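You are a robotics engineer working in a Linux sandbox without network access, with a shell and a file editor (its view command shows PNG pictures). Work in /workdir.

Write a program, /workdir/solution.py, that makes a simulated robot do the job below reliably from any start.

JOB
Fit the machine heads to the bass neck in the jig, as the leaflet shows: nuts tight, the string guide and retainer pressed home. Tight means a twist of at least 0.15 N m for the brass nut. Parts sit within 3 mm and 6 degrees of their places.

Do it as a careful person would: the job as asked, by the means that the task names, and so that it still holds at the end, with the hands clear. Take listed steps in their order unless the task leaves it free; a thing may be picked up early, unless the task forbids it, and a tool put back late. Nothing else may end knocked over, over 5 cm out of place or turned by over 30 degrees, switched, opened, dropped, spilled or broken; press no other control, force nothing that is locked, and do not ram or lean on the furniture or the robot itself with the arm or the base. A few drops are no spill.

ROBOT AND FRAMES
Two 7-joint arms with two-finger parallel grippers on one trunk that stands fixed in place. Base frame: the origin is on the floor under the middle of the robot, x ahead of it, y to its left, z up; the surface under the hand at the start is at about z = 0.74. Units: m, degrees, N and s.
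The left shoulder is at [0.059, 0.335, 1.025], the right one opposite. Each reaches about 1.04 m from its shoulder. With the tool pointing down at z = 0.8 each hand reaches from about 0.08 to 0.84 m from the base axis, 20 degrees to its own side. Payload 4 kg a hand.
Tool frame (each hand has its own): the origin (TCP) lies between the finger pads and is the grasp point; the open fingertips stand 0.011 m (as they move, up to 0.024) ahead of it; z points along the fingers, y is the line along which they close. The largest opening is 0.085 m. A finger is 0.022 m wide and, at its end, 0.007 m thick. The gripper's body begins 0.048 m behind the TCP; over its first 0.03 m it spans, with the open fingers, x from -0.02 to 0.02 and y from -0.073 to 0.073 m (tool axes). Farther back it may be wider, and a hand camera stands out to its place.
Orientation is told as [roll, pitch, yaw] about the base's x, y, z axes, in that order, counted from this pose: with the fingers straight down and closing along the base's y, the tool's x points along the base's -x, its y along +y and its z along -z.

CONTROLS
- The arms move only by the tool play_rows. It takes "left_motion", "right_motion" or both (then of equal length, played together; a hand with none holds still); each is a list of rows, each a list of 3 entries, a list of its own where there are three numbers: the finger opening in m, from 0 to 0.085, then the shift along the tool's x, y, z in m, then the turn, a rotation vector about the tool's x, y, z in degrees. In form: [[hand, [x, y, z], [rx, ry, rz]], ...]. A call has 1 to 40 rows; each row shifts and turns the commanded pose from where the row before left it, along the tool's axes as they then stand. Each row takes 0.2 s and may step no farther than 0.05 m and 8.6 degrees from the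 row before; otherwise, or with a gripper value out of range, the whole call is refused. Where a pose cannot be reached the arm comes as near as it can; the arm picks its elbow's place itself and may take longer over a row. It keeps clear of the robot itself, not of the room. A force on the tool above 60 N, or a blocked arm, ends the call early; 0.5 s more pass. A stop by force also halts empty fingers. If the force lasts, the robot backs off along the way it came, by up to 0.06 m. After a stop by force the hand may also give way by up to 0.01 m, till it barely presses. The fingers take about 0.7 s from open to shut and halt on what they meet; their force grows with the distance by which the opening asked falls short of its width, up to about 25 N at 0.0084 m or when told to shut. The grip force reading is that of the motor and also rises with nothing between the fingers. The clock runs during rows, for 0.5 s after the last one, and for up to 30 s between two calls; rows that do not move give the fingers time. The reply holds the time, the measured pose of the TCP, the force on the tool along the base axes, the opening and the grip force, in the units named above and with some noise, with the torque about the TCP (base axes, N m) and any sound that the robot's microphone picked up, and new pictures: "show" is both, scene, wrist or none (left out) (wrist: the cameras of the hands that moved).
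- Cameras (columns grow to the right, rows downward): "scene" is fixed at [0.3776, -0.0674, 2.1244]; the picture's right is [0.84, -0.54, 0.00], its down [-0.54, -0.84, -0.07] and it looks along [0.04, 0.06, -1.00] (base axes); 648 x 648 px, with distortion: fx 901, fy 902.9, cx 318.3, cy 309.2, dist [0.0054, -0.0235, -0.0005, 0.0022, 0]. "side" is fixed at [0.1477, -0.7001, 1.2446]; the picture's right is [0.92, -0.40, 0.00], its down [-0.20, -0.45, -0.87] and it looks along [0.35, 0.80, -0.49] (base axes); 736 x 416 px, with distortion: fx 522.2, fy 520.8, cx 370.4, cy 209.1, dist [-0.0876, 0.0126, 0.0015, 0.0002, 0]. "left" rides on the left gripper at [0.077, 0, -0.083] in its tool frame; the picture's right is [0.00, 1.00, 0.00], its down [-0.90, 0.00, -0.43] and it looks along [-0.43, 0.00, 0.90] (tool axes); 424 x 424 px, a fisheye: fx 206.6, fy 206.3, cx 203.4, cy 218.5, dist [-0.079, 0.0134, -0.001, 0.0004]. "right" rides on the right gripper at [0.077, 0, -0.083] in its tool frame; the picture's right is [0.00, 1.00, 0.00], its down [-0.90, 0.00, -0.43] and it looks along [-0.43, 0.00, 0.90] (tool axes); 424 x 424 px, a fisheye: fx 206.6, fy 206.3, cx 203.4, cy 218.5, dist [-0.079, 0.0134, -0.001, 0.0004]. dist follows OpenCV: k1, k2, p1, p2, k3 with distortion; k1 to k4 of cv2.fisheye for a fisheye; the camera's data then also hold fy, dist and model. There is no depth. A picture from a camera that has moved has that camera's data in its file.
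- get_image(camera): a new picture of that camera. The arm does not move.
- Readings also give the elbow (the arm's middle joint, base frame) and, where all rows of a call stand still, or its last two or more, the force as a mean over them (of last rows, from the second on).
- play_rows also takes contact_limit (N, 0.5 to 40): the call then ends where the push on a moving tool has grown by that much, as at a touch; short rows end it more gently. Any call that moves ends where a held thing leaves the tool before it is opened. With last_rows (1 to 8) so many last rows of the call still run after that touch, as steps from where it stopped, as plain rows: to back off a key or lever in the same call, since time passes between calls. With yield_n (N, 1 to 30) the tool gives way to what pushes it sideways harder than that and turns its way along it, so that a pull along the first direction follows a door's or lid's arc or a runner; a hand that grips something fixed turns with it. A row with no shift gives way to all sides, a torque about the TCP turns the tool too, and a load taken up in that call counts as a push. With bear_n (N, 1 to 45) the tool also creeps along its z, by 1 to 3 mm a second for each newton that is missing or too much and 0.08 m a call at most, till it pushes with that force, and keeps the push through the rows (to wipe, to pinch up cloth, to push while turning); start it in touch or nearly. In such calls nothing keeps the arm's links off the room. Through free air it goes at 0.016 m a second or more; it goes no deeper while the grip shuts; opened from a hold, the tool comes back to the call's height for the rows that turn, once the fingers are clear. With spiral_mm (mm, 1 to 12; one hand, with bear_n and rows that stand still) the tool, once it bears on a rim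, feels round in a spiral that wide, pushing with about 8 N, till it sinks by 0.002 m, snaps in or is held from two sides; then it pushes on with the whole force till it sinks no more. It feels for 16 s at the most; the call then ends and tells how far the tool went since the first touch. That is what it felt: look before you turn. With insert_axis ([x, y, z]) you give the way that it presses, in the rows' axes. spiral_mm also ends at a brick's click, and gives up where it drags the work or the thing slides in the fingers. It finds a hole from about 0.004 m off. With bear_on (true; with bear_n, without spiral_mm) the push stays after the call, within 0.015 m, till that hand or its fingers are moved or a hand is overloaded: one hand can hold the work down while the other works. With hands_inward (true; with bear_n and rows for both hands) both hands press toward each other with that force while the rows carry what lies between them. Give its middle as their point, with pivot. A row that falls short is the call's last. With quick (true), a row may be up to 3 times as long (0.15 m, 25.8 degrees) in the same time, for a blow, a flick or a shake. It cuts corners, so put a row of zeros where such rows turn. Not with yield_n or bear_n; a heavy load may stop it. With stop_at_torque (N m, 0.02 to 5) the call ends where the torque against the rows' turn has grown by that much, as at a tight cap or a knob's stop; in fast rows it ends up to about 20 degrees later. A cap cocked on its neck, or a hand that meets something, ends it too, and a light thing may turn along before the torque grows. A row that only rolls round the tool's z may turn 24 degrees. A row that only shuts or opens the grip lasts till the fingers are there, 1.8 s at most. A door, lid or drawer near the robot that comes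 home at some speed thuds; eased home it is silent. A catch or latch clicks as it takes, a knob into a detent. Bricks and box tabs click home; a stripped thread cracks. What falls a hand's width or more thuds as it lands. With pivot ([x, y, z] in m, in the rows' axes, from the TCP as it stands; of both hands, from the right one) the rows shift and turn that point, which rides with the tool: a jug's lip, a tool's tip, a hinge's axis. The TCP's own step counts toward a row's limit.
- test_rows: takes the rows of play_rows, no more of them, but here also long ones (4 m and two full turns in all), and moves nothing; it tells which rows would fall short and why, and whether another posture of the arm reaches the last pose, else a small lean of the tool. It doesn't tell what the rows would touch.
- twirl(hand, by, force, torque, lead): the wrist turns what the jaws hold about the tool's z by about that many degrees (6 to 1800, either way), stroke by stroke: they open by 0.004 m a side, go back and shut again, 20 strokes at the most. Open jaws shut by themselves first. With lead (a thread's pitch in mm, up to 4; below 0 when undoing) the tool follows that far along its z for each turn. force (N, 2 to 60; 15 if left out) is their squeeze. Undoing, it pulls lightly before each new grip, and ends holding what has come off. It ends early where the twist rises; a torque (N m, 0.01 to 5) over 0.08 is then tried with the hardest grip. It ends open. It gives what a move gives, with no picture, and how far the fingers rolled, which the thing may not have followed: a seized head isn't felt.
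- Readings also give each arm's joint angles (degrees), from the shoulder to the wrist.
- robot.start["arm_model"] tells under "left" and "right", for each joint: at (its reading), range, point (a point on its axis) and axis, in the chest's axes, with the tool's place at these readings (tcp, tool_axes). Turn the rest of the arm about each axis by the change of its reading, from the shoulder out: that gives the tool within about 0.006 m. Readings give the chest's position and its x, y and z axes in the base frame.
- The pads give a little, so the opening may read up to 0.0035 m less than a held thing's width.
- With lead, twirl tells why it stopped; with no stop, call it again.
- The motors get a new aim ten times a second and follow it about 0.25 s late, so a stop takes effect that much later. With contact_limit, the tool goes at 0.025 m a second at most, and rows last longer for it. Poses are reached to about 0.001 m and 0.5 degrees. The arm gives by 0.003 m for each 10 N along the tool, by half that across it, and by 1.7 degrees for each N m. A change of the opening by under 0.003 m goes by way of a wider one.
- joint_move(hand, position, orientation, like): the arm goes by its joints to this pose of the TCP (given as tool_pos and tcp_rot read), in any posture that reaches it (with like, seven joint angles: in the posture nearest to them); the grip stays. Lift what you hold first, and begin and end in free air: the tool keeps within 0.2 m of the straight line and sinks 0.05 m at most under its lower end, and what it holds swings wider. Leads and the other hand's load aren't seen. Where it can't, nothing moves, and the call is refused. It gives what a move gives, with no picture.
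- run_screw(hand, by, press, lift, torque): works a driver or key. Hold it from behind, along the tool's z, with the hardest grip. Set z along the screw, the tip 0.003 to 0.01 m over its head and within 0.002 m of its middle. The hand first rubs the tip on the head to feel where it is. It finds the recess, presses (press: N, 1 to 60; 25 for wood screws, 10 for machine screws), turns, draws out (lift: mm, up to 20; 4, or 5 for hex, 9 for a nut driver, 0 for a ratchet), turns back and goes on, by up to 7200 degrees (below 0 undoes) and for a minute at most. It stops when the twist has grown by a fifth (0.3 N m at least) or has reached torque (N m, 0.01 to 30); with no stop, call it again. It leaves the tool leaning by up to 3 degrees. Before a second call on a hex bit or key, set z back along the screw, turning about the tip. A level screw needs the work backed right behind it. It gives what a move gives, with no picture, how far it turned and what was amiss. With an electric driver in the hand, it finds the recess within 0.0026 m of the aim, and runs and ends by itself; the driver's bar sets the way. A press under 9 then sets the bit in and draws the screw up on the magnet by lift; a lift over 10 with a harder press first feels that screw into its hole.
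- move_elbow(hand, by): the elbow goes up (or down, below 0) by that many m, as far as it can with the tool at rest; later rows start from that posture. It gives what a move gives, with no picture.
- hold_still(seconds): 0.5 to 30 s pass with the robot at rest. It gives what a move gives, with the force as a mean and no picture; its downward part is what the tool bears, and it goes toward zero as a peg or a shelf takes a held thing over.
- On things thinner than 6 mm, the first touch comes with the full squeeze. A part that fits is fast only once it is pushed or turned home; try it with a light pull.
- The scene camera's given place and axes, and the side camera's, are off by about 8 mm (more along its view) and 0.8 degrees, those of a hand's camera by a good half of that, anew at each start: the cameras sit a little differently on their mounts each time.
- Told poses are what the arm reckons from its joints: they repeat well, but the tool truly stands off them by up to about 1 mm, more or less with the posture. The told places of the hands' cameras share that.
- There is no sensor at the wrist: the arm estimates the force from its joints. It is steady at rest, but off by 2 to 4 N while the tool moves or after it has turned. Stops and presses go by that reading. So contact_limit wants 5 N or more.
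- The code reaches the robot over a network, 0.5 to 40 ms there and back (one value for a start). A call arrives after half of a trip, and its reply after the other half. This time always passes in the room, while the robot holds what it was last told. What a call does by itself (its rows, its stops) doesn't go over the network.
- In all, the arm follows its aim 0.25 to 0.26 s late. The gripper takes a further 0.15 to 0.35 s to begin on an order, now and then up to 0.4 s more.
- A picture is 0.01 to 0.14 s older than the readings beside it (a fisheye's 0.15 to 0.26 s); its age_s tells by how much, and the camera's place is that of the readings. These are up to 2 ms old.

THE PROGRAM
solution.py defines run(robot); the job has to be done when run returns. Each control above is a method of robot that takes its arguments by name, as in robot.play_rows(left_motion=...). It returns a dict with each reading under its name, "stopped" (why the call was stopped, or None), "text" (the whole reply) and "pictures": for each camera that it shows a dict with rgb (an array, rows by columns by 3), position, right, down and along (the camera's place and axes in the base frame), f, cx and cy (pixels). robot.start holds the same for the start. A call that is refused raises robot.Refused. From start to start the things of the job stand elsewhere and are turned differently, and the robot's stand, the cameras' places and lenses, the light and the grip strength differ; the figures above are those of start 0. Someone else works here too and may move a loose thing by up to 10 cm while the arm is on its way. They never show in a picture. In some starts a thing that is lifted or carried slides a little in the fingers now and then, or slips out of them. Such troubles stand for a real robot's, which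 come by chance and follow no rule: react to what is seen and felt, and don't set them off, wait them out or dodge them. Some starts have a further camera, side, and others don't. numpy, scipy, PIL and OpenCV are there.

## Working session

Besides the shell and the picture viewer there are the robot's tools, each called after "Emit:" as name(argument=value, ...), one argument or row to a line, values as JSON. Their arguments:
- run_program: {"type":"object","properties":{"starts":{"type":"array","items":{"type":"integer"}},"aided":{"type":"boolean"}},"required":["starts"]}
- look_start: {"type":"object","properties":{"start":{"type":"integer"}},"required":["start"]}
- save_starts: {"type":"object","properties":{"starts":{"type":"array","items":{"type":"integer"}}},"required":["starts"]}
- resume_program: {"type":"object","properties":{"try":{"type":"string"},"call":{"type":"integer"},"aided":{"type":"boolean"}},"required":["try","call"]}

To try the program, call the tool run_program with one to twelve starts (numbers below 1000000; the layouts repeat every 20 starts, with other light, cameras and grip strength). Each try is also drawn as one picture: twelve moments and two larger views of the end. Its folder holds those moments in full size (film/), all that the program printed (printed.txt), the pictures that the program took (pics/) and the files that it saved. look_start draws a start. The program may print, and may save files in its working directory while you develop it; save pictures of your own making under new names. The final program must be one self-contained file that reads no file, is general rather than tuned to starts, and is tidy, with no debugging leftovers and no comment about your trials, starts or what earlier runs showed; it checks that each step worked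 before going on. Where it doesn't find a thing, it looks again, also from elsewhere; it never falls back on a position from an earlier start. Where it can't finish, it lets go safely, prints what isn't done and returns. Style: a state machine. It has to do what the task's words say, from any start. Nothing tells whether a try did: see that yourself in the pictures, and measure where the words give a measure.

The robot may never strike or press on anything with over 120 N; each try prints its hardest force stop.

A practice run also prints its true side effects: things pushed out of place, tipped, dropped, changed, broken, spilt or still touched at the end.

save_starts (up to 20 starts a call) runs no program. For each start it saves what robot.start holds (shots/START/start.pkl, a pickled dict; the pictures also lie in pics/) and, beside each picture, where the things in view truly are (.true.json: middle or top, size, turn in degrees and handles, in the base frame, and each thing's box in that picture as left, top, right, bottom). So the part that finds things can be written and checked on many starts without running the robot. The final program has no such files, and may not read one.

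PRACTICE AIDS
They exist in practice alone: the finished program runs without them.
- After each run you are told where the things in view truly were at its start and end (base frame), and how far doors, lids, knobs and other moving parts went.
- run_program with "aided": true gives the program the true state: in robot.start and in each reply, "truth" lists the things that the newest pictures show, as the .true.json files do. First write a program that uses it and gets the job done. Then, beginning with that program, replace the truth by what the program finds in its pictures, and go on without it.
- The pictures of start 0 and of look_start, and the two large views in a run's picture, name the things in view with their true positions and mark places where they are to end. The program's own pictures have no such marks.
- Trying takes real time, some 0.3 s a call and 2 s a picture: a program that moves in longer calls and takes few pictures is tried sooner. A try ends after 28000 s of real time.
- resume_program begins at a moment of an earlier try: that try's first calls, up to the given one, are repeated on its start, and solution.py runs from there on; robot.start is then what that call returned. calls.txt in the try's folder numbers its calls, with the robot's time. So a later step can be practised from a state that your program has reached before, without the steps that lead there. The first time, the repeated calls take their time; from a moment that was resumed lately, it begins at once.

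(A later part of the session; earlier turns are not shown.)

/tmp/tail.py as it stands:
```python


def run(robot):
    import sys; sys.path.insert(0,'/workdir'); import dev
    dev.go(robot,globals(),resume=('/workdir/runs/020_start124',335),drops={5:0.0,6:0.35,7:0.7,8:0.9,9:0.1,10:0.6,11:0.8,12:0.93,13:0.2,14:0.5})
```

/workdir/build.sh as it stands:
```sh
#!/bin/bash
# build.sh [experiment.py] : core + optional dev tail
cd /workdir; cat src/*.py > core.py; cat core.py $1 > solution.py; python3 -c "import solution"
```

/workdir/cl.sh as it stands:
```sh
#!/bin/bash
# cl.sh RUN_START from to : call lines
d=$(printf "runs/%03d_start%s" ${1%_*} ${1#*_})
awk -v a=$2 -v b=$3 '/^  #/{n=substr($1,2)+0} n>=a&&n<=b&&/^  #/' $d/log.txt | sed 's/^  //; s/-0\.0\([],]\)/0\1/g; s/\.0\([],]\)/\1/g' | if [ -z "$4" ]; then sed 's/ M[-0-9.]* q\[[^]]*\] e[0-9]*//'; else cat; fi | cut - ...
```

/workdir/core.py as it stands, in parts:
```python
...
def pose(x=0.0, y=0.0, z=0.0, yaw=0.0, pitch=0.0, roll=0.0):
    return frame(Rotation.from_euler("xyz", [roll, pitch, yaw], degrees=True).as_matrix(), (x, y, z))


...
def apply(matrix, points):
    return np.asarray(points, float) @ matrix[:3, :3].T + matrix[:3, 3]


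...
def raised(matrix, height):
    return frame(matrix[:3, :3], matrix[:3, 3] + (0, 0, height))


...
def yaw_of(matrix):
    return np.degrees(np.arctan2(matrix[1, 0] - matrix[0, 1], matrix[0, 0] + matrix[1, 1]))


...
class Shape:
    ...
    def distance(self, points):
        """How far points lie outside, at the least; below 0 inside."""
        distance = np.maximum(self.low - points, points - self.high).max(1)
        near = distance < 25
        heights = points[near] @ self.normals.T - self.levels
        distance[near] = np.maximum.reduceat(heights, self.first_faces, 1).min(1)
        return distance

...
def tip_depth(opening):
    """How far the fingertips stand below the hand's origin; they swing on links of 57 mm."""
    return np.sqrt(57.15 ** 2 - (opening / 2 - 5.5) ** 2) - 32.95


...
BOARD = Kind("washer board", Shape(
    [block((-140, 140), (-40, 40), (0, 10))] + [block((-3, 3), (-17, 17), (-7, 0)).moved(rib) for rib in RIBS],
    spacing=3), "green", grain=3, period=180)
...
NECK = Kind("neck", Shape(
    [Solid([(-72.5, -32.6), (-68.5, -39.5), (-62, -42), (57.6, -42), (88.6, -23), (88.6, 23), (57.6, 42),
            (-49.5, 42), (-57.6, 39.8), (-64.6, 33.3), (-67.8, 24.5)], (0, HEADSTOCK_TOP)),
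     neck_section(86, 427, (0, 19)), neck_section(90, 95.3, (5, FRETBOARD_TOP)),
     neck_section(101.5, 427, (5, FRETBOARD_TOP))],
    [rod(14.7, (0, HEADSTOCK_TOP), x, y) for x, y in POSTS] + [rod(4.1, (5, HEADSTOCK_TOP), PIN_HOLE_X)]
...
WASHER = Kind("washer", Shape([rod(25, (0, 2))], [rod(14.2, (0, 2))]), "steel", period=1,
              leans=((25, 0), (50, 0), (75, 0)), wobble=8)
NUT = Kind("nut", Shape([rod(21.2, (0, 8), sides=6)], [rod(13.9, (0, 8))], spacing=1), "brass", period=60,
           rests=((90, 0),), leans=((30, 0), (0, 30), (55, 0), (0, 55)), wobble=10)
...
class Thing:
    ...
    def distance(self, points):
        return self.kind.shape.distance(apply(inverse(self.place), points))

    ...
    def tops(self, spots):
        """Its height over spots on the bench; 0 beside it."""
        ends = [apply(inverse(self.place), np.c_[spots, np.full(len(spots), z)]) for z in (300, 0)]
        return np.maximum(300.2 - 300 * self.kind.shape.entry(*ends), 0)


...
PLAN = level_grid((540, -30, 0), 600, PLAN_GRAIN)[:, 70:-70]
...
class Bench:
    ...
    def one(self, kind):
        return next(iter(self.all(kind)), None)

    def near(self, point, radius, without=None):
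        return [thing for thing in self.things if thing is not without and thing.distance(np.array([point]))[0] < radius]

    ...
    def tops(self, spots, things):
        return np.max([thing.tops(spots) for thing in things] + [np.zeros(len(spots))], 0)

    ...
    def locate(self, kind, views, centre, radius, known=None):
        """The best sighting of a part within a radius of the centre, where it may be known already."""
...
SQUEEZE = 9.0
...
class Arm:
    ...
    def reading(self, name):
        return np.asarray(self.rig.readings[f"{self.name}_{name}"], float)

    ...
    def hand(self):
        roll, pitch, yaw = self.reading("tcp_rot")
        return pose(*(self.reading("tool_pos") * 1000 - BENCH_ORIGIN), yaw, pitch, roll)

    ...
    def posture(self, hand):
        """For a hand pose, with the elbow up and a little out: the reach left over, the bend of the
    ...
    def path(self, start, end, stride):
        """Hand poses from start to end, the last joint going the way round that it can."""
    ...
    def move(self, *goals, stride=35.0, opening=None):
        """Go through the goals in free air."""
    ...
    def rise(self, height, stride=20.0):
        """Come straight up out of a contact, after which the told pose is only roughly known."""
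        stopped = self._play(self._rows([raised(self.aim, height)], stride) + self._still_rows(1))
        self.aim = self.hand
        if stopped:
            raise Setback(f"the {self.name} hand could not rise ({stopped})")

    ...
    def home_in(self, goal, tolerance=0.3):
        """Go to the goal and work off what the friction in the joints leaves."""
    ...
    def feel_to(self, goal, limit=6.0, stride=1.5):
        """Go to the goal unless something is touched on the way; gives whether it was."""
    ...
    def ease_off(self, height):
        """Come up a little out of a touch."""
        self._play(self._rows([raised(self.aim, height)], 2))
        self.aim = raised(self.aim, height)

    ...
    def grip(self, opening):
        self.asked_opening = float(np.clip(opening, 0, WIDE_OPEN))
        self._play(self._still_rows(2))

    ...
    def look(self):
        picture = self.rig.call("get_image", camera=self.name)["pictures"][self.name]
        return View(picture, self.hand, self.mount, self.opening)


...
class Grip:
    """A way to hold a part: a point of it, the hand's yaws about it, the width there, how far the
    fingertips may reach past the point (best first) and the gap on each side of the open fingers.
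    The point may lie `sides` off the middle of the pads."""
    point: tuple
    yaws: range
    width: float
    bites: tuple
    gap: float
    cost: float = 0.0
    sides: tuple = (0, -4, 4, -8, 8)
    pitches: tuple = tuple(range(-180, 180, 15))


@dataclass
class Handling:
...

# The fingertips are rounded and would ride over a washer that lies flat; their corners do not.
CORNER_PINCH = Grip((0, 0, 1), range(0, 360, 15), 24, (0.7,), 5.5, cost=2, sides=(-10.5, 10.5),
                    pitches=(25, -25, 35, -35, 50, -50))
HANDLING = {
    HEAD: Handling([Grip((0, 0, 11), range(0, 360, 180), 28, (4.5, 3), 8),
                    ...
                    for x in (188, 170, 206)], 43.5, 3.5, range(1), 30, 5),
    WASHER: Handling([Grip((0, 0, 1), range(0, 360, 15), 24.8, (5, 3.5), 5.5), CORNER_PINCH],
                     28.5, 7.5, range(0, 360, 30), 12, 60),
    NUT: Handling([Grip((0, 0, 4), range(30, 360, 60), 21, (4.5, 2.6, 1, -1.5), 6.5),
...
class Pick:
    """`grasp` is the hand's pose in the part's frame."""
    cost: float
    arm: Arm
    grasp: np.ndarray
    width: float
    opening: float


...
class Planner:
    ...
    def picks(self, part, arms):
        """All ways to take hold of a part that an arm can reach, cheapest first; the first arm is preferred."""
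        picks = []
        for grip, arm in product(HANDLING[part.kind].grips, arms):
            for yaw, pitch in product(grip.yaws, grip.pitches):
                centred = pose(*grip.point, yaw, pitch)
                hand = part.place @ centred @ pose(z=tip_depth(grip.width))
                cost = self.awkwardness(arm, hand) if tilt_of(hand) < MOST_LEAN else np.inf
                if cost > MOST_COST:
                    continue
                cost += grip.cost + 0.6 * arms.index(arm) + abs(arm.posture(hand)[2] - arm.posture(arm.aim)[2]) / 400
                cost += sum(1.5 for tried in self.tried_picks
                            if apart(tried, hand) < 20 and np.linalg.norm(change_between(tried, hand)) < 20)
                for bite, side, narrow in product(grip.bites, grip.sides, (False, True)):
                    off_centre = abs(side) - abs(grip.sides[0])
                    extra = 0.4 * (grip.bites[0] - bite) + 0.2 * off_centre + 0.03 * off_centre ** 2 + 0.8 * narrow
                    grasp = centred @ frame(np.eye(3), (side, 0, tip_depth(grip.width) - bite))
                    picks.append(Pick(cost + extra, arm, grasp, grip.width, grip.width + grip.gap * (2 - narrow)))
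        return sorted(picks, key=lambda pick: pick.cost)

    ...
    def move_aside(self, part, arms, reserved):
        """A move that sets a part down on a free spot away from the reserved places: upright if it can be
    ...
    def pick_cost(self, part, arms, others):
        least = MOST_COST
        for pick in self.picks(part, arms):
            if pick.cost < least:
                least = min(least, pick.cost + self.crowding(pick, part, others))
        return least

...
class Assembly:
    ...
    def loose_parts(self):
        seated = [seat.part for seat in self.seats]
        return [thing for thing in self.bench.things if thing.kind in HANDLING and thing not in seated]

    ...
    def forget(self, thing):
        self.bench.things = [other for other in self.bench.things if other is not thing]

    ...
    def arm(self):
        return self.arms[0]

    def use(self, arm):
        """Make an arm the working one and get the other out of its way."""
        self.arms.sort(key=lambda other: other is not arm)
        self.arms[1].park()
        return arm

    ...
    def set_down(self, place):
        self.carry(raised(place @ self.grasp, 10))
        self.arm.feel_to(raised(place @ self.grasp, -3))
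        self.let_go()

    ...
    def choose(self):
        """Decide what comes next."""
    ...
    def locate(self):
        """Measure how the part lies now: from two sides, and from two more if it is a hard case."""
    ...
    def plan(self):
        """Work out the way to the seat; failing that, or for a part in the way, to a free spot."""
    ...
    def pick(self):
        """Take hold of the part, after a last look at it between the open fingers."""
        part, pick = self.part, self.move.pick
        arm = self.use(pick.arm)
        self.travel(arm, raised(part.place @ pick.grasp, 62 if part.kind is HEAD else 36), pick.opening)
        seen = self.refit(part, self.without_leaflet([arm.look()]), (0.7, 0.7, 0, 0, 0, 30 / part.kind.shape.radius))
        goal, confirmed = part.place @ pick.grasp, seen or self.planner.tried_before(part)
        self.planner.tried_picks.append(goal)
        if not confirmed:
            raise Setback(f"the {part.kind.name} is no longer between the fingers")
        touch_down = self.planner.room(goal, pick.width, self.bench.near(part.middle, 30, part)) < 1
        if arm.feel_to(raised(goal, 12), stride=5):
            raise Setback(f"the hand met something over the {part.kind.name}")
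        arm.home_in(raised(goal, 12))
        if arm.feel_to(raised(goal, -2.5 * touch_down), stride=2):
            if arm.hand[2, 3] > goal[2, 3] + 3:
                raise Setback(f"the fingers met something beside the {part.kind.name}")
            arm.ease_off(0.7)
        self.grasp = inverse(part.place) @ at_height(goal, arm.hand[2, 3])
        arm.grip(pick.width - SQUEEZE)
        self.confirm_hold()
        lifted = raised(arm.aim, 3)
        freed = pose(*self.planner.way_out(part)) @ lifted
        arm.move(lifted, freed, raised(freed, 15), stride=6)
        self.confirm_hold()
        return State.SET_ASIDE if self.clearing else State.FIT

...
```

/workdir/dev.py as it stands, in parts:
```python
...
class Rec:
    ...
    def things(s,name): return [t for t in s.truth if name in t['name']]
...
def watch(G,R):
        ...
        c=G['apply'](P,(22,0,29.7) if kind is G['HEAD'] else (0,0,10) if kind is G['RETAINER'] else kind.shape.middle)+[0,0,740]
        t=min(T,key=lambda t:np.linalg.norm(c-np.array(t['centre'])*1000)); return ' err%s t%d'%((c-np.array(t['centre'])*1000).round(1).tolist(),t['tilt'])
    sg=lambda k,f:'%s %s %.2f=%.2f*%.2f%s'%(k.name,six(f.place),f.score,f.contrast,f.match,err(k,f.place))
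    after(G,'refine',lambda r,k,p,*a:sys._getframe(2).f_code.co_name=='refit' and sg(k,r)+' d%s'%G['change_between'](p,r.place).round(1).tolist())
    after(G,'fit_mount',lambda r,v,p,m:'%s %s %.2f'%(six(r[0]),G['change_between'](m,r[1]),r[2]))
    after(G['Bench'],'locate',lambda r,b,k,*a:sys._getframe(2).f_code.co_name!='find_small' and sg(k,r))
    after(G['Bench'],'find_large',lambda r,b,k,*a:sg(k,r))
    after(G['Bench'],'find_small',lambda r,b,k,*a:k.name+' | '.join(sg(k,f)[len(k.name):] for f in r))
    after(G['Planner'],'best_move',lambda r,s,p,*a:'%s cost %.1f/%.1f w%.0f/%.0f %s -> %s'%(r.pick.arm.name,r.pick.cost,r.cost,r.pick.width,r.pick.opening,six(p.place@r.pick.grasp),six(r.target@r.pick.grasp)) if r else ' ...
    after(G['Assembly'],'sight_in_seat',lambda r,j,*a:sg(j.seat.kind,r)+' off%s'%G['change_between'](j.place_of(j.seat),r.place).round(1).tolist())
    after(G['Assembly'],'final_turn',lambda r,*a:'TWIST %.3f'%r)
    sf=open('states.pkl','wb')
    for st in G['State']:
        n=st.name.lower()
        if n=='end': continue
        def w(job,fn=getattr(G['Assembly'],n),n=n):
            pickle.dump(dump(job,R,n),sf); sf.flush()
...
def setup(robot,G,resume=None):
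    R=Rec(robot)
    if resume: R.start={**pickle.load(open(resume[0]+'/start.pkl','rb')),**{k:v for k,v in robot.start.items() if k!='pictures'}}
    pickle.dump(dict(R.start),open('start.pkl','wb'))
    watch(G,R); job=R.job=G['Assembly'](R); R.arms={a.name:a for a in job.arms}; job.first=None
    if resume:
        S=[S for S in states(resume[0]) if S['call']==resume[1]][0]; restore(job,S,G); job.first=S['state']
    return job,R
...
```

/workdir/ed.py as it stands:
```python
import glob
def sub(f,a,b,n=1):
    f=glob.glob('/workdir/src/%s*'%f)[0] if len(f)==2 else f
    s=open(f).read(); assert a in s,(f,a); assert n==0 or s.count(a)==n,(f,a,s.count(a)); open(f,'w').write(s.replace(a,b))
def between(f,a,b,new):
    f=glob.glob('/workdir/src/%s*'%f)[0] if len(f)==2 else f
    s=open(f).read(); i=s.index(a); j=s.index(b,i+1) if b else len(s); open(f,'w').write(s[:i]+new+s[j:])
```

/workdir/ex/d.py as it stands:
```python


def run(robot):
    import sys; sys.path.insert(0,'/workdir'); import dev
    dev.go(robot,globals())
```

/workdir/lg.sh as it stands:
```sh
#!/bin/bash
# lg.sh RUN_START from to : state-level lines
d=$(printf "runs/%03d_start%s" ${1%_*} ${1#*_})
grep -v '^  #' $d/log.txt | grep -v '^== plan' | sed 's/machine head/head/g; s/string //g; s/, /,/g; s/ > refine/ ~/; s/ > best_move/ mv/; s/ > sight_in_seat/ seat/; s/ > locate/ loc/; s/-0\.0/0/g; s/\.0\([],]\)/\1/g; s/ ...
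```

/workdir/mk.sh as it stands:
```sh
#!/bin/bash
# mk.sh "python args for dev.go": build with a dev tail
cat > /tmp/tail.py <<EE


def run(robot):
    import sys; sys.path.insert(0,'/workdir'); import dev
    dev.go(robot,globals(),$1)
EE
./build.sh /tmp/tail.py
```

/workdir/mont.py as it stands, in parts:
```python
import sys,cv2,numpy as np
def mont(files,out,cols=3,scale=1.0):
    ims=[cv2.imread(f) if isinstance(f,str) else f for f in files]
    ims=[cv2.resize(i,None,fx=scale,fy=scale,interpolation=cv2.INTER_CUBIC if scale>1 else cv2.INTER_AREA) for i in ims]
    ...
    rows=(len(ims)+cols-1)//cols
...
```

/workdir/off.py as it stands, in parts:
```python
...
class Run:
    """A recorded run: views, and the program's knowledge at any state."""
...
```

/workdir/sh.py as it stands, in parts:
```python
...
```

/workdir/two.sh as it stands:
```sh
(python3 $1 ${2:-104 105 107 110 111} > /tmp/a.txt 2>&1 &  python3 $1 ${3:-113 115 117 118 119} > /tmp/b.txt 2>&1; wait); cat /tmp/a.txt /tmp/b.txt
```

```bash
cd /workdir && ./cl.sh 21_124 122 129; ./cl.sh 21_124 152 155;  ./cl.sh 21_124 178 182; ./cl.sh 21_124 209 213; ./lg.sh 21_124 131 260 130 | grep  "^ mv\|^!!\|DROP\|find_small\|^== survey\|^== fini" | uniq -c | head -50; cat ex/w.py
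```

```text
#122 776s l pick/home_in/move [2] p[611.1,165.1,38.6] r[0.3,24.9,44.2] w34.8/0 F[2,0,-1]
#123 777s l pick/home_in/move [2] p[611.3,165.3,38.7] r[0.3,24.9,44.2] w34.8/0 F[2,0,0]
#124 778s l pick/home_in/move [2] p[611.3,165.4,38.8] r[-0.3,25,43.4] w34.8/0 F[2,-1,0]
#125 779s l pick/home_in/move [2] p[611.2,165.2,37.8] r[-0.3,25,43.4] w34.8/0 F[2,0,-1]
#126 782s l pick/feel_to [10, 6] p[611.8,165.2,25.5] r[-0.2,25,43.5] w34.8/0 F[-2,0,3] TOUCH
#127 783s l pick/ease_off [1] p[611.8,165.2,25.5] r[-0.3,25,43.4] w34.8/0 F[-2,0,3]
#128 784s l pick/grip [2] p[612.3,165.4,27.9] r[0.2,24.9,43.7] w14.8/1 F[-1,2,6]
#129 785s l recover/grip [2] p[612.3,165.4,27.9] r[0.2,24.9,43.7] w14.8/0 F[-1,2,6]
#152 817s l pick/home_in/move [2] p[617.2,160.2,38.9] r[0.1,-24.8,-119.7] w34.8/0 F[0,0,0]
#153 820s l pick/feel_to [10, 6] p[617.5,160.6,25.3] r[0,-24.8,-119.7] w35.2/1 F[-3,1,4]
#154 821s l pick/grip [2] p[619,161.4,27.7] r[0.1,-25.1,-119.6] w15.2/0 F[1,1,7]
#155 822s l recover/grip [2] p[619,161.4,27.7] r[0.1,-25.1,-119.6] w15.2/0 F[1,1,7]
#178 852s l pick/home_in/move [2] p[616.1,159.7,38.6] r[0.2,-24.9,-137.3] w34.8/0 F[2,-1,1]
#179 853s l pick/home_in/move [2] p[616.1,159.8,38.6] r[0.2,-24.9,-136.8] w34.8/0 F[0,-1,1]
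#180 856s l pick/feel_to [10, 6] p[615.9,160,25.6] r[0.1,-24.9,-136.8] w35.2/1 F[2,1,4]
#181 858s l pick/grip [2] p[617.3,161.3,26.5] r[-0.1,-24.5,-136.8] w12.0/0 F[2,0,0] LEFT THE TOOL
#182 859s l recover/grip [2] p[617.3,161.3,26.5] r[-0.1,-24.6,-136.8] w15.2/0 F[2,0,0]
#209 892s l pick/home_in/move [2] p[631,149.6,38.3] r[-0.1,24.9,148.2] w35.6/0 F[4,-2,2]
#210 893s l pick/home_in/move [2] p[631.9,150.2,38.3] r[-0.1,24.9,148.2] w35.6/0 F[3,-2,3]
#211 895s l pick/feel_to [10, 6] p[631.4,150.1,25.4] r[-0.1,25,148.2] w35.6/0 F[-1,1,-1]
#212 897s l pick/grip [2] p[631.1,149.5,26.4] r[0.1,25.1,148.2] w23.2/41 F[-1,0,2]
#213 899s l pick/move [8] p[631.3,151,42.3] r[0,25,148.2] w23.2/41 F[1,1,-1]
      1  mv left cost 3.7/7.1 w24/35 [612.2,163.5,26.4,-104.4,25] -> [412.1,0.9,76.8,-135.5,25]
      1 !! pick Setback('the washer is not in the fingers')
      1  > find_small washer [612.9,163.1,0,0,0] 0.63=0.76*0.83 err[-0.1,0.1,0] t0
      1  mv left cost 3.7/7.1 w24/35 [612.6,163.1,26.4,166.9,25] -> [411.7,0.9,76.8,134.5,25]
      1  mv right cost 0.0/0.3 w25/36 [549.9,-295.7,36.7,-13.6,0] -> [412.4,64.7,70.2,14.6,0]
      1 SAY TEST DROP
      1 !! fit Setback('the washer is not in the fingers')
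      1  > find_small washer [421.2,38.7,42.9,0,0] 0.63=0.74*0.84 err[0.2,0.7,-0.1] t0
      1  mv right cost 3.8/7.5 w24/35 [421.4,38.3,69.3,-76.7,25] -> [412.5,64.4,76.8,-75.4,25]
      1 !! pick Setback('the washer is not in the fingers')
      1  > find_small washer [420.1,38.7,42.9,1.6,0] 0.62=0.76*0.82 err[0.1,-0.3,-0.1] t0
      1  mv right cost 3.8/7.5 w24/35 [420.1,38,69.3,107.3,25] -> [412.5,64.4,76.8,104.6,25]
      1 !! pick Setback('the washer is not in the fingers')
      1  > find_small washer [423.4,40.2,42.9,-1,0] 0.58=0.73*0.79 err[-0.6,0.2,-0.1] t0
      1  mv right cost 3.9/7.5 w24/35 [423.3,40.9,69.3,-59.6,25] -> [412.3,64.9,76.8,-60.4,25]
      1 !! pick Setback('the washer is not in the fingers')
      1  > find_small washer [424,-143.6,58.4,-86.8,27.6] 0.21=0.40*0.77 err[12,-145.1,15.3] t0
      1 == survey washer8 washer #535 pic147 1399s
      1  > find_small washer [436,49.3,42.9,-0.1,0] 0.52=0.66*0.79 err[0,0.3,-0.1] t0
      2  mv NONE
      1 !! plan Setback('there is no room to take hold of the washer')
      2  mv NONE
      1 !! plan Setback('there is no room to take hold of the washer')
      2  mv NONE
      1 !! plan Setback('there is no room to take hold of the washer')
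      2  mv NONE
      1 !! plan Setback('there is no room to take hold of the washer')
      2  mv NONE
      1 !! plan Setback('there is no room to take hold of the washer')
      2  mv NONE
      1 !! plan Setback('there is no room to take hold of the washer')
      2  mv NONE


def run(robot):
    import sys; sys.path.insert(0,'/workdir'); import dev
    job,R=dev.setup(robot,globals())
    arm=job.use(job.arm)
    def where(near):
        arm.look(); t=min([t for t in R.things('washer')],key=lambda t:np.linalg.norm(np.array(t['centre'][:2])*1000-near)); return np.array(t['centre'])*1000-[0,0,740],t['tilt'],t['yaw']
    g=pose(637,-179,36.5,4); arm.move(raised(g,80),opening=36); arm.home_in(raised(g,10)); arm.move(g,stride=3); arm.grip(18); print('rib',arm.opening); arm.move(raised(g,80))
    p=np.array([520,150,1.]); arm.move(pose(520,150,110,0),pose(520,150,26,0)); arm.grip(33); arm.rise(30)
    def hand(p,pitch,w,roll=0):
        return pose(p[0],p[1],0,-90 if pitch else 0,pitch,roll)@pose(-11*np.sign(pitch),0,tip_depth(w))
    trials=[(0,'push'),(0,'drag'),(0,22),(0,16)]+[(pi,a) for pi in(10,30,45,60,68) for a in(22.5,20,16)]
    for k,(pitch,ask) in enumerate(trials):
        s=''; t0=R.last['clock']
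        try:
            p,tilt,yaw=where(p[:2])
            if np.linalg.norm(p[:2]-(520,150))>70: break
            w=8 if ask=='drag' else 33
            g=hand(p,pitch,w)
            arm.move(raised(g,25),stride=10,opening=w); arm.home_in(raised(g,6),0.6)
            arm.feel_to(raised(g,-10),stride=1.5); z0=arm.hand[2,3]
            if ask in('push','drag'):
                arm.ease_off(-1)
                for i in range(5): arm._play(arm._rows([pose(0,3)@arm.aim],1)); arm.aim=pose(0,3)@arm.aim; s+=' %.1f'%(arm.hand[2,3]-g[2,3])
                arm.rise(20); s+=' moved %s'%(where(p[:2])[0]-p)
            else:
                arm.grip(27); z1=arm.hand[2,3]; arm.grip(ask); t0=R.last['clock']
                s='t%d y%d touch%.1f rise%.1f F%.0f w%.1f/%.1f'%(tilt,yaw,z0-g[2,3],arm.hand[2,3]-z1,arm.reading('contact_force')[2],arm.opening,float(arm.reading('gripper_force')))
                arm.rise(5,2); s+=' %.1f'%arm.opening
                if arm.opening>ask+0.4:
                    h=raised(g,8)
                    for gg in (pose(10)@h,pose(-10)@h,pose(10)@h,h): arm.move(gg,stride=20); s+=' %.1f'%arm.opening
                q,t2,_=where(arm.hand[:2,3]); s+=' HELD t%d'%t2 if q[2]>p[2]+3 else ' none'
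                if q[2]>p[2]+3: arm.move(raised(g,2))
        except Setback as e: s+=' LOST %.1fs'%(R.last['clock']-t0)
        print(k,pitch,ask,s); arm.grip(33); arm.rise(20)
```

```bash
cd /workdir && cat > ex/w2.py <<'E'


def run(robot):
    import sys; sys.path.insert(0,'/workdir'); import dev
    job,R=dev.setup(robot,globals(),('/workdir/runs/020_start124',335))
    job.locate(); job.plan(); job.pick(); home=np.array([330,-470.]); job.set_down(pose(*home,0,yaw_of(job.part.place))); arm=job.arm
    def where(near):
        arm.look(); t=min([t for t in R.things('washer')],key=lambda t:np.linalg.norm(np.array(t['centre'][:2])*1000-near)); return np.array(t['centre'])*1000-[0,0,740]
    rng=np.random.default_rng(0); p=where(home); res={}
    for rep in range(2):
      for pitch,ease,two,sq in product((30,45,58),(0.7,1.6),(0,1),(9,4)):
        s=''; ok=0
        try:
            if np.linalg.norm(p[:2]-home)>70: break
            g=pose(*(p[:2]+rng.normal(0,0.5,2)),0.3,-90,pitch)@pose(-10.5,0,tip_depth(24))
            arm.move(raised(g,25),stride=10,opening=35); arm.home_in(raised(g,8),0.6)
            t=arm.feel_to(raised(g,-6),stride=2); z0=arm.hand[2,3]-g[2,3]; arm.ease_off(ease); z1=arm.hand[2,3]-g[2,3]
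            if two: arm.grip(27)
            arm.grip(24-sq); s='t%d z%.1f %.1f %.1f F%.0f w%.1f/%.0f'%(t,z0,z1,arm.hand[2,3]-g[2,3],arm.reading('contact_force')[2],arm.opening,float(arm.reading('gripper_force')))
            if arm.opening>24-sq+1.5:
                h=pose(*(home-p[:2]))@g
                arm.move(raised(g,15),stride=6); arm.move(pose(15)@raised(h,15),raised(h,15),raised(h,3),stride=25); s+=' %.1f'%arm.opening; ok=arm.opening>24-sq+1.5
        except Setback as e: s+=' LOST'
        print(pitch,ease,two,sq,'OK' if ok else '--',s); arm.grip(35); arm.rise(30); p=where(p[:2])
E
./build.sh ex/w2.py; python3 - <<'E'
from off import *
R=Run('20_124'); j=R.job(101); t=np.argwhere(j.bench.top); print(PLAN[tuple(t.min(0))],PLAN[tuple(t.max(0))], [(x.kind.name,x.place[:2,3]) for x in j.bench.near(np.array([330,-470,0]),130)])
E
```

```text
[ 216. -444.    0.] [798. 570.   0.] [('neck', array([436.24,  32.58]))]
```

```bash
cd /workdir && sed -i 's/\[330,-470.\]/[580,20.]/' ex/w2.py && ./build.sh ex/w2.py; python3 - <<'E'
from off import *
R=Run('20_124'); j=R.job(101); print([(x.kind.name,x.place[:2,3]) for x in j.bench.near(np.array([580,20,0]),100)])
E
```

```text
[('jig', array([434.8 ,  32.74])), ('leaflet', array([ 603.1 , -106.79])), ('machine head', array([458.66,  64.81])), ('machine head', array([458.64,   2.1 ]))]
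```

```bash
cd /workdir && sed -i 's/\[580,20.\]/[480,260.]/; s/job.set_down(pose(\*home,0,yaw_of(job.part.place))); arm=job.arm/job.set_down(pose(*home,0,yaw_of(job.part.place)+170)); arm=job.use(job.arms[1]); arm.move(pose(*home,150,90))/; s/0.3,-90,pitch/0.3,90,pitch/' ex/w2.py && ./build.sh ex/w2.py; python3 - <<'E'
from off import *
R=Run('20_124'); j=R.job(101); print([(x.kind.name,x.place[:2,3]) for x in j.bench.near(np.array([480,260,0]),100)])
for a in j.arms: print(a.name,[a.posture(pose(480,260,25,90,p)) for p in (30,58)], a.posture(pose(480,260,25,3)))
E
```

```text
[('nut', array([386.8 , 167.38])), ('string retainer', array([462.99, 162.1 ]))]
right [(np.float64(-125.04818789922024), np.float64(116.37016694813705), np.float64(326.8566449055939)), (np.float64(-225.16666886170503), np.float64(134.78823860935017), np.float64(321.8117982715921))] (np.float64(4.259644571834315), np.float64(87.38353737452783), np.float64(54.62914872560083))
left [(np.float64(308.4422259628606), np.float64(29.576442125005467), np.float64(71.11926962561525)), (np.float64(266.2095055530947), np.float64(50.270239195253595), np.float64(33.75976413782248))] (np.float64(306.38497290123917), np.float64(38.022616591116325), np.float64(50.97857597130562))
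```

Emit:
resume_program(
  try="020_start124",
  call=335,
  aided=true,
)

```text
start 124: the program crashed; ended at 600 s after 11 calls; force stops 0; side effects: hs neck is still touched; picture: runs/022_start124/film.png
truly, at the start (base frame, m): machine head middle [0.626, 0.258, 0.77], turned -8.0 degrees; machine head middle [0.366, 0.298, 0.77], turned 24.0 degrees; machine head middle [0.397, 0.21, 0.77], turned 94.0 degrees; machine head middle [0.502, 0.153, 0.77], turned -38.0 degrees; bass neck middle [0.292, -0.154, 0.774], turned -90.0 degrees; washer middle [0.558, -0.134, 0.758], turned -93.0 degrees; washer middle [0.555, -0.188, 0.758], turned -93.0 degrees; washer middle [0.552, -0.242, 0.758], turned -93.0 degrees; washer middle [0.549, -0.296, 0.758], turned -93.0 degrees; brass nut middle [0.52, -0.08, 0.744], turned 104.0 degrees; brass nut middle [0.227, -0.095, 0.744], turned -142.0 degrees; brass nut middle [0.372, 0.038, 0.75], turned 164.0 degrees; brass nut middle [0.464, -0.153, 0.751], turned -136.0 degrees; white string guide middle [0.304, 0.132, 0.745], turned 33.0 degrees; black string retainer middle [0.439, -0.397, 0.75], turned 145.0 degrees; green parts board middle [0.531, -0.253, 0.748], turned -93.0 degrees
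truly, at the end (base frame, m): machine head middle [0.389, 0.063, 0.782], turned -90.0 degrees; machine head middle [0.395, 0.0, 0.79], turned -90.0 degrees; machine head middle [0.481, 0.066, 0.782], turned 90.0 degrees; machine head middle [0.487, 0.002, 0.78], turned 90.0 degrees; bass neck middle [0.453, -0.145, 0.794], turned -85.0 degrees; washer middle [0.558, -0.134, 0.758], turned -93.0 degrees; washer middle [0.555, -0.188, 0.758], turned -93.0 degrees; washer middle [0.552, -0.242, 0.758], turned -93.0 degrees; washer middle [0.549, -0.296, 0.758], turned -93.0 degrees; brass nut middle [0.52, -0.08, 0.744], turned 104.0 degrees; brass nut middle [0.227, -0.095, 0.744], turned -142.0 degrees; brass nut middle [0.387, 0.168, 0.744], turned -120.0 degrees; brass nut middle [0.542, 0.134, 0.744], turned -30.0 degrees; white string guide middle [0.304, 0.132, 0.745], turned 33.0 degrees; black string retainer middle [0.463, 0.162, 0.75], turned -170.0 degrees; green parts board middle [0.531, -0.253, 0.748], turned -93.0 degrees
Traceback (most recent call last):
  File "solution.py", line 1879, in run
    job.locate(); job.plan(); job.pick(); home=np.array([480,260.]); job.set_down(pose(*home,0,yaw_of(job.part.place)+170)); arm=job.use(job.arms[1]); arm.move(pose(*home,150,90))
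                              ~~~~~~~~^^
  File "/workdir/dev.py", line 95, in w
    try: return fn(job)
                ~~^^^^^
  File "solution.py", line 1706, in pick
    arm.move(lifted, freed, raised(freed, 15), stride=6)
    ~~~~~~~~^^^^^^^^^^^^^^^^^^^^^^^^^^^^^^^^^^^^^^^^^^^^
  File "solution.py", line 1023, in move
    raise Setback(f"the {self.name} hand fell short of its goal ({stopped or 'out of reach'})")
<run_path>.Setback: the right hand fell short of its goal (out of reach)
```

```bash
cd /workdir && python3 - <<'E'
from ed import *
between('ex/w2.py','    job.locate(); job.plan()','    def where','''    job.choose(); job.locate(); arm=job.use([a for a in job.arms if a.name=='left'][0]); job.move=job.planner.move_aside(job.part,[arm],[]); job.pick(); home=np.array([480,260.])
    job.set_down(pose(*home,0,90-yaw_of(job.grasp)))
''')
E
./build.sh ex/w2.py
```

```text
(no output)
```

Emit:
resume_program(
  try="020_start124",
  call=335,
  aided=true,
)

```text
start 124: the program ran to its end; ended at 1160 s after 483 calls; force stops 0; side effects: none; picture: runs/023_start124/film.png
truly, at the start (base frame, m): machine head middle [0.626, 0.258, 0.77], turned -8.0 degrees; machine head middle [0.366, 0.298, 0.77], turned 24.0 degrees; machine head middle [0.397, 0.21, 0.77], turned 94.0 degrees; machine head middle [0.502, 0.153, 0.77], turned -38.0 degrees; bass neck middle [0.292, -0.154, 0.774], turned -90.0 degrees; washer middle [0.558, -0.134, 0.758], turned -93.0 degrees; washer middle [0.555, -0.188, 0.758], turned -93.0 degrees; washer middle [0.552, -0.242, 0.758], turned -93.0 degrees; washer middle [0.549, -0.296, 0.758], turned -93.0 degrees; brass nut middle [0.52, -0.08, 0.744], turned 104.0 degrees; brass nut middle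 [0.227, -0.095, 0.744], turned -142.0 degrees; brass nut middle [0.372, 0.038, 0.75], turned 164.0 degrees; brass nut middle [0.464, -0.153, 0.751], turned -136.0 degrees; white string guide middle [0.304, 0.132, 0.745], turned 33.0 degrees; black string retainer middle [0.439, -0.397, 0.75], turned 145.0 degrees; green parts board middle [0.531, -0.253, 0.748], turned -93.0 degrees
truly, at the end (base frame, m): machine head middle [0.389, 0.065, 0.782], turned -90.0 degrees; machine head middle [0.389, 0.002, 0.782], turned -90.0 degrees; machine head middle [0.482, 0.065, 0.782], turned 90.0 degrees; machine head middle [0.481, 0.001, 0.782], turned 90.0 degrees; bass neck middle [0.435, -0.146, 0.78], turned -90.0 degrees; washer middle [0.484, 0.258, 0.741], turned 22.0 degrees; washer middle [0.555, -0.188, 0.758], turned -93.0 degrees; washer middle [0.552, -0.242, 0.758], turned -93.0 degrees; washer middle [0.549, -0.296, 0.758], turned -93.0 degrees; brass nut middle [0.52, -0.08, 0.744], turned 104.0 degrees; brass nut middle [0.227, -0.095, 0.744], turned -142.0 degrees; brass nut middle [0.387, 0.168, 0.744], turned -120.0 degrees; brass nut middle [0.542, 0.134, 0.744], turned -30.0 degrees; white string guide middle [0.304, 0.132, 0.745], turned 33.0 degrees; black string retainer middle [0.463, 0.162, 0.75], turned -170.0 degrees; red patch plug middle [0.41, 0.362, 0.747], turned -90.0 degrees
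```

```bash
cd /workdir && grep SAY runs/023_start124/log.txt | cut -c5- | sort -s -n -k1,1 -k2,2 -k3,3 -k4,4
```

```text
30 0.7 0 4 OK t1 z-0.8 0.3 0.1 F0 w23.6/16 23.6
30 0.7 0 4 OK t1 z-0.5 -0.5 0.4 F-0 w23.2/14 23.2
30 0.7 0 9 -- t1 z-0.7 -0.7 1.6 F3 w15.2/0
30 0.7 0 9 -- t1 z-0.4 0.4 0.4 F1 w15.2/0
30 0.7 1 4 OK t1 z-0.8 -0.8 0.3 F0 w23.6/12 23.6
30 0.7 1 4 -- t1 z-0.8 -0.7 1.7 F1 w18.8/0
30 0.7 1 9 -- t1 z-0.7 0.2 1.7 F1 w14.4/0
30 0.7 1 9 -- t1 z-0.8 -0.8 0.3 F-0 w15.6/0
30 1.6 0 4 OK t1 z-0.5 0.2 0.3 F0 w23.2/12 23.2
30 1.6 0 4 OK t1 z-0.7 0.3 0.4 F-2 w23.2/12 23.2
30 1.6 0 9 -- t1 z-0.8 0.2 1.8 F-0 w14.8/0
30 1.6 0 9 -- t1 z-0.7 0.6 1.7 F0 w14.8/0
30 1.6 1 4 -- t1 z-0.7 0.7 0.9 F2 w22.0/8 LOST
30 1.6 1 4 -- t1 z-0.6 0.6 0.7 F0 w22.4/9 LOST
30 1.6 1 9 -- t1 z-0.6 0.5 1.6 F4 w15.2/0
30 1.6 1 9 -- t1 z-0.6 0.3 1.8 F0 w15.2/0
45 0.7 0 4 OK t1 z-0.4 -0.4 0.4 F2 w22.4/6 22.4
45 0.7 0 4 -- t1 z-0.3 0.8 0.4 F2 w23.2/14 LOST
45 0.7 0 9 OK t1 z-0.5 -0.5 0.3 F-1 w23.6/41 23.6
45 0.7 0 9 -- t1 z-0.6 0.6 1.6 F1 w12.4/0
45 0.7 1 4 OK t1 z-0.4 -0.4 0.3 F4 w23.2/12 23.2
45 0.7 1 4 -- t1 z-0.4 -0.4 0.4 F-0 w23.6/16 LOST
45 0.7 1 9 OK t1 z-0.6 -0.6 0.1 F-1 w23.6/41 23.6
45 0.7 1 9 OK t1 z-0.3 -0.3 0.4 F-0 w24.0/41 23.6
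45 1.6 0 4 OK t1 z-0.4 0.4 0.6 F1 w22.8/10 22.8
45 1.6 0 4 -- t1 z-0.4 0.6 0.8 F2 w22.0/6 LOST
45 1.6 0 9 -- t1 z-0.5 0.5 1.7 F-2 w15.2/0
45 1.6 0 9 -- t1 z-0.5 0.5 1.7 F3 w14.8/0
45 1.6 1 4 OK t1 z-0.5 0.7 0.9 F-1 w22.8/11 22.8
45 1.6 1 4 -- t1 z-0.5 0.8 0.9 F-1 w22.0/6 19.6
45 1.6 1 9 -- t1 z-0.4 0.4 1.6 F0 w14.8/1
45 1.6 1 9 -- t1 z-0.4 0.7 1.7 F1 w14.8/0
58 0.7 0 4 -- t1 z-0.3 -0.3 1.4 F4 w20.4/4
58 0.7 0 4 OK t1 z-0.3 -0.3 0.4 F3 w23.6/16 23.6
58 0.7 0 9 -- t1 z-0.3 -0.3 1.6 F3 w14.8/0
58 0.7 0 9 -- t1 z-0.0 0.9 1.7 F1 w14.8/0
58 0.7 1 4 OK t1 z-0.2 -0.2 0.2 F-1 w23.6/16 23.6
58 0.7 1 4 OK t1 z-0.2 0.7 0.8 F-3 w23.2/10 23.2
58 0.7 1 9 -- t1 z-0.2 -0.2 1.8 F-0 w14.8/0
58 0.7 1 9 -- t1 z-0.2 -0.2 1.7 F0 w15.2/1
58 1.6 0 4 -- t1 z1.7 2.8 2.9 F2 w20.0/0
58 1.6 0 4 -- t1 z-0.4 1.0 2.0 F-1 w18.8/1
58 1.6 0 9 -- t1 z-0.2 0.9 1.6 F-1 w14.8/1
58 1.6 0 9 -- t1 z-0.3 0.9 1.6 F-1 w15.2/0
58 1.6 1 4 -- t1 z-0.2 1.1 1.4 F1 w20.8/3
58 1.6 1 4 -- t1 z-0.0 1.0 1.6 F3 w17.6/1
58 1.6 1 9 -- t1 z0.4 1.6 1.9 F3 w14.8/0
58 1.6 1 9 -- t1 z-0.2 1.3 1.8 F0 w15.2/0
```

```bash
cd /workdir && sed -i 's/product((30,45,58),(0.7,1.6),(0,1),(9,4))/product((12,25,35,48),(0,-1.5,-3.5),(0,),(3,5))/' ex/w2.py && ./build.sh ex/w2.py
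```

```text
(no output)
```

Emit:
resume_program(
  try="020_start124",
  call=335,
  aided=true,
)

```text
start 124: the program ran to its end; ended at 1235 s after 522 calls; force stops 0; side effects: none; picture: runs/024_start124/film.png
truly, at the start (base frame, m): machine head middle [0.626, 0.258, 0.77], turned -8.0 degrees; machine head middle [0.366, 0.298, 0.77], turned 24.0 degrees; machine head middle [0.397, 0.21, 0.77], turned 94.0 degrees; machine head middle [0.502, 0.153, 0.77], turned -38.0 degrees; bass neck middle [0.292, -0.154, 0.774], turned -90.0 degrees; washer middle [0.558, -0.134, 0.758], turned -93.0 degrees; washer middle [0.555, -0.188, 0.758], turned -93.0 degrees; washer middle [0.552, -0.242, 0.758], turned -93.0 degrees; washer middle [0.549, -0.296, 0.758], turned -93.0 degrees; brass nut middle [0.52, -0.08, 0.744], turned 104.0 degrees; brass nut middle [0.227, -0.095, 0.744], turned -142.0 degrees; brass nut middle [0.372, 0.038, 0.75], turned 164.0 degrees; brass nut middle [0.464, -0.153, 0.751], turned -136.0 degrees; white string guide middle [0.304, 0.132, 0.745], turned 33.0 degrees; black string retainer middle [0.439, -0.397, 0.75], turned 145.0 degrees; green parts board middle [0.531, -0.253, 0.748], turned -93.0 degrees
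truly, at the end (base frame, m): machine head middle [0.389, 0.065, 0.782], turned -90.0 degrees; machine head middle [0.389, 0.002, 0.782], turned -90.0 degrees; machine head middle [0.482, 0.065, 0.782], turned 90.0 degrees; machine head middle [0.481, 0.001, 0.782], turned 90.0 degrees; bass neck middle [0.435, -0.146, 0.78], turned -90.0 degrees; washer middle [0.48, 0.26, 0.741], turned 18.0 degrees; washer middle [0.555, -0.188, 0.758], turned -93.0 degrees; washer middle [0.552, -0.242, 0.758], turned -93.0 degrees; washer middle [0.549, -0.296, 0.758], turned -93.0 degrees; brass nut middle [0.52, -0.08, 0.744], turned 104.0 degrees; brass nut middle [0.227, -0.095, 0.744], turned -142.0 degrees; brass nut middle [0.387, 0.168, 0.744], turned -120.0 degrees; brass nut middle [0.542, 0.134, 0.744], turned -30.0 degrees; white string guide middle [0.304, 0.132, 0.745], turned 33.0 degrees; black string retainer middle [0.463, 0.162, 0.75], turned -170.0 degrees; red patch plug middle [0.41, 0.362, 0.747], turned -90.0 degrees
```

```bash
cd /workdir; grep SAY runs/024_start124/log.txt | cut -c5- | sort -s -n -k2,2 -k4,4 -k1,1
```

```text
12 -3.5 0 3 OK t1 z-1.0 -1.0 0.0 F11 w23.6/12 23.6
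12 -3.5 0 3 OK t1 z-1.0 -1.1 -0.1 F10 w23.6/11 23.6
25 -3.5 0 3 OK t1 z-0.9 -1.0 -0.2 F11 w23.6/9 23.6
25 -3.5 0 3 OK t1 z-0.6 -0.7 -0.0 F8 w23.6/11 23.6
35 -3.5 0 3 OK t1 z-0.4 -0.5 0.2 F11 w23.6/13 23.6
35 -3.5 0 3 OK t1 z-0.4 -0.5 0.1 F7 w23.6/9 23.6
48 -3.5 0 3 OK t1 z-0.3 -0.5 0.1 F10 w23.6/8 23.6
48 -3.5 0 3 OK t1 z-0.4 -0.5 -0.1 F12 w23.6/11 23.6
12 -3.5 0 5 OK t1 z-0.9 -1.0 -0.2 F10 w23.2/20 23.2
12 -3.5 0 5 OK t1 z-1.0 -1.1 -0.1 F11 w23.2/17 23.2
25 -3.5 0 5 OK t1 z-0.6 -0.7 0.2 F12 w23.6/21 23.6
25 -3.5 0 5 OK t1 z-0.8 -0.9 -0.0 F8 w23.6/20 23.6
35 -3.5 0 5 OK t1 z-0.6 -0.7 0.2 F10 w23.6/22 23.6
35 -3.5 0 5 OK t1 z-0.5 -0.6 0.3 F10 w23.6/20 23.6
48 -3.5 0 5 OK t1 z-0.3 -0.3 0.3 F10 w23.6/20 23.6
48 -3.5 0 5 OK t1 z-0.3 -0.4 0.1 F9 w23.6/22 23.6
12 -1.5 0 3 OK t1 z-1.1 -1.1 -0.2 F11 w23.6/8 23.6
12 -1.5 0 3 OK t1 z-1.0 -1.0 0.0 F6 w23.2/8 23.2
25 -1.5 0 3 OK t1 z-0.7 -0.8 -0.0 F6 w23.6/9 23.6
25 -1.5 0 3 OK t1 z-0.6 -0.7 -0.1 F7 w23.6/10 23.6
35 -1.5 0 3 OK t1 z-0.6 -0.6 -0.1 F5 w23.6/9 23.2
35 -1.5 0 3 OK t1 z-0.5 -0.6 0.2 F3 w23.6/11 23.6
48 -1.5 0 3 OK t1 z-0.2 -0.3 0.2 F5 w23.6/10 23.6
48 -1.5 0 3 OK t1 z-0.5 -0.5 0.2 F6 w23.6/13 23.6
12 -1.5 0 5 OK t1 z-1.0 -1.1 0.0 F5 w23.2/20 23.2
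12 -1.5 0 5 OK t1 z-0.7 -0.8 0.0 F6 w23.2/16 23.2
25 -1.5 0 5 -- t1 z-0.7 -0.8 0.2 F6 w23.6/20 LOST
25 -1.5 0 5 OK t1 z-0.9 -0.9 0.2 F6 w23.6/19 23.6
35 -1.5 0 5 OK t1 z-0.7 -0.7 0.3 F3 w23.6/20 23.6
35 -1.5 0 5 OK t1 z-0.6 -0.6 0.1 F6 w23.6/21 23.6
48 -1.5 0 5 OK t1 z-0.3 -0.3 0.2 F3 w23.6/21 23.6
48 -1.5 0 5 OK t1 z-0.2 -0.2 0.4 F8 w23.6/21 23.6
12 0 0 3 OK t1 z-1.0 -1.0 0.1 F5 w23.6/7 23.6
12 0 0 3 OK t1 z-1.0 -1.0 -0.1 F2 w23.6/7 23.6
25 0 0 3 OK t1 z-0.8 -0.7 0.2 F3 w23.6/7 23.6
25 0 0 3 OK t1 z-0.6 -0.5 0.2 F4 w23.6/6 23.6
35 0 0 3 OK t1 z-0.4 -0.4 0.3 F2 w23.6/8 23.6
35 0 0 3 OK t1 z-0.5 -0.5 0.2 F3 w23.6/7 23.6
48 0 0 3 OK t1 z-0.4 -0.4 0.2 F2 w23.6/11 23.6
48 0 0 3 OK t1 z-0.3 -0.2 0.2 F3 w23.6/11 23.6
12 0 0 5 OK t1 z-0.9 -0.9 -0.1 F2 w23.6/20 23.6
12 0 0 5 OK t1 z-1.1 -1.1 0.0 F1 w23.6/20 23.6
25 0 0 5 OK t1 z-0.7 -0.7 -0.0 F3 w23.6/20 23.6
25 0 0 5 OK t1 z-0.6 -0.5 -0.0 F1 w23.6/20 23.6
35 0 0 5 OK t1 z-0.6 -0.6 -0.0 F2 w23.6/20 23.6
35 0 0 5 OK t1 z-0.5 -0.5 0.3 F2 w23.6/21 23.6
48 0 0 5 OK t1 z-0.4 -0.4 0.1 F2 w23.6/20 23.6
48 0 0 5 OK t1 z-0.3 -0.2 0.4 F2 w23.6/20 23.6
```

```bash
cd /workdir && cat > /tmp/e.py <<'E'
from ed import *
sub('60','''    The point may lie `sides` off the middle of the pads."""''','''    The point may lie `sides` off the middle of the pads. Fingers that have touched down rise by `ease`
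    before they close to `squeeze` less than the width."""''')
sub('60','''    pitches: tuple = tuple(range(-180, 180, 15))
''','''    pitches: tuple = tuple(range(-180, 180, 15))
    ease: float = 0.7
    squeeze: float = SQUEEZE
''')
between('60','# The fingertips are rounded','HANDLING = ','''# The rounded fingertips ride over a washer that lies flat, unless they bear on their corners and squeeze gently.
CORNER_PINCH = Grip((0, 0, 1), range(0, 360, 15), 24, (0.7,), 5.5, cost=5, sides=(-10.5, 10.5),
                    pitches=(14, -14, 25, -25, 35, -35, 48, -48), ease=-2, squeeze=4.5)
LOW_PINCH = Grip((0, 0, 1), range(0, 360, 15), 24, (2.2,), 5.5, cost=1.5, ease=-2, squeeze=4.5)
''')
sub('60','5.5), CORNER_PINCH],\n                     28.5, 7.5, range(0, 360, 30), 12, 60)','5.5), LOW_PINCH, CORNER_PINCH],\n                     28.5, 7.5, range(0, 360, 30), 50, 60)')
sub('60','''    grasp: np.ndarray
    width: float
''','''    grasp: np.ndarray
    grip: Grip
''')
sub('60','grasp, grip.width, grip.width + grip.gap','grasp, grip, grip.width + grip.gap')
sub('60','pick.width','pick.grip.width',0)
sub('70','arm.grip(pick.width - SQUEEZE)','arm.grip(pick.width - pick.grip.squeeze)')
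sub('70','pick.width','pick.grip.width',0)
sub('70','arm.ease_off(0.7)','arm.ease_off(pick.grip.ease)')
sub('dev.py','r.pick.width','r.pick.grip.width'); sub('smoke.py','pick.width','pick.grip.width')
E
python3 - < /tmp/e.py; ./build.sh ex/d.py
cat > z2.py <<'E'
from off import *
import sys
R=Run('20_124'); j=R.job(119); K={'w':WASHER,'n':NUT}[sys.argv[1]]
for t in j.loose_parts():
    if t.kind is WASHER: j.forget(t)
N=j.bench.one(NECK)
for x in range(400,560,10):
    s=''
    for y in (85,65,49,33,17,-15,-100,-188,-215):
        z=43 if abs(x-435)<40 and y>-30 else 10 if j.bench.one(BOARD).tops(np.array([[x,y]]))[0] else 0
        p=Thing(K,pose(x,y,z)); o=j.bench.near(p.middle,180)
        if min(t.distance(apply(raised(p.place,1),K.shape.points)).min() for t in o)<0: s+='   .'; continue
        s+='%4.0f'%j.planner.pick_cost(p,j.arms[:1],o)
    print(x,s,flush=True)
E
time sh two.sh z2.py w n
```

```text
400    8   .   8   8   .   .  22  22  22
410    8   .   .   8   .   .   .   .   .
420    8   .   .   8   .   .   .   .   .
430    8   .   8   8   .   .   .   .   .
440    8   .   8   8   8   8   .   .   .
450    .   .   .   8   .   .   .   .   .
460    .   .   .   8   .   .   .   .   .
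470    .   .   .   8   .   .  22  22  22
480    .   .   .   .   .   .   9   9   .
490    .   .   .   .   .   .   8   .   .
500    .   .   .   .   .   .   .   8   8
510   22  22  22  22  22  22   .   8   8
520    8  22  22  22  22   8   .   8   8
530    8   8   8   8   8   8   .   .   8
540    8   8   8   8   8   8   .   .   8
550    8   8   8   8   8   8  11   .   8
400    2   .   2   1   .   .   7   7   7
410    1   .   .   1   .   .   .   .   .
420    2   .   3   1   .   .   .   .   .
430    3   3   3   1   3   .   .   .   .
440    3   .   3   1   3   3   .   .   .
450    .   .   .   1   .   .   .   .   .
460    .   .   .   1   .   .   .   .   .
470    .   .   .   1   .   .   7   7   7
480    .   .   .   .   .   .   5   6   8
490    .   .   .   .   .   .   6   .   .
500    .   .   .   .   .   .   .   1   1
510   22  22  22  22  22  22   .   1   1
520    4  11   4   1   4   4   .   1   1
530    1   4   1   1   1   1   .   .   1
540    1   1   1   1   1   1   7   .   1
550    1   1   1   1   1   1   5   .   1
real	5m40.834s
user	6m30.098s
sys	0m0.211s
```

```bash
cd /workdir && ./mk.sh "resume=('/workdir/runs/020_start124',335),drops={5:0.0,6:0.35,7:0.55,8:0.9,9:0.1,10:0.6,11:0.8,12:0.93,13:0.2,14:0.5}"
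```

```text
(no output)
```

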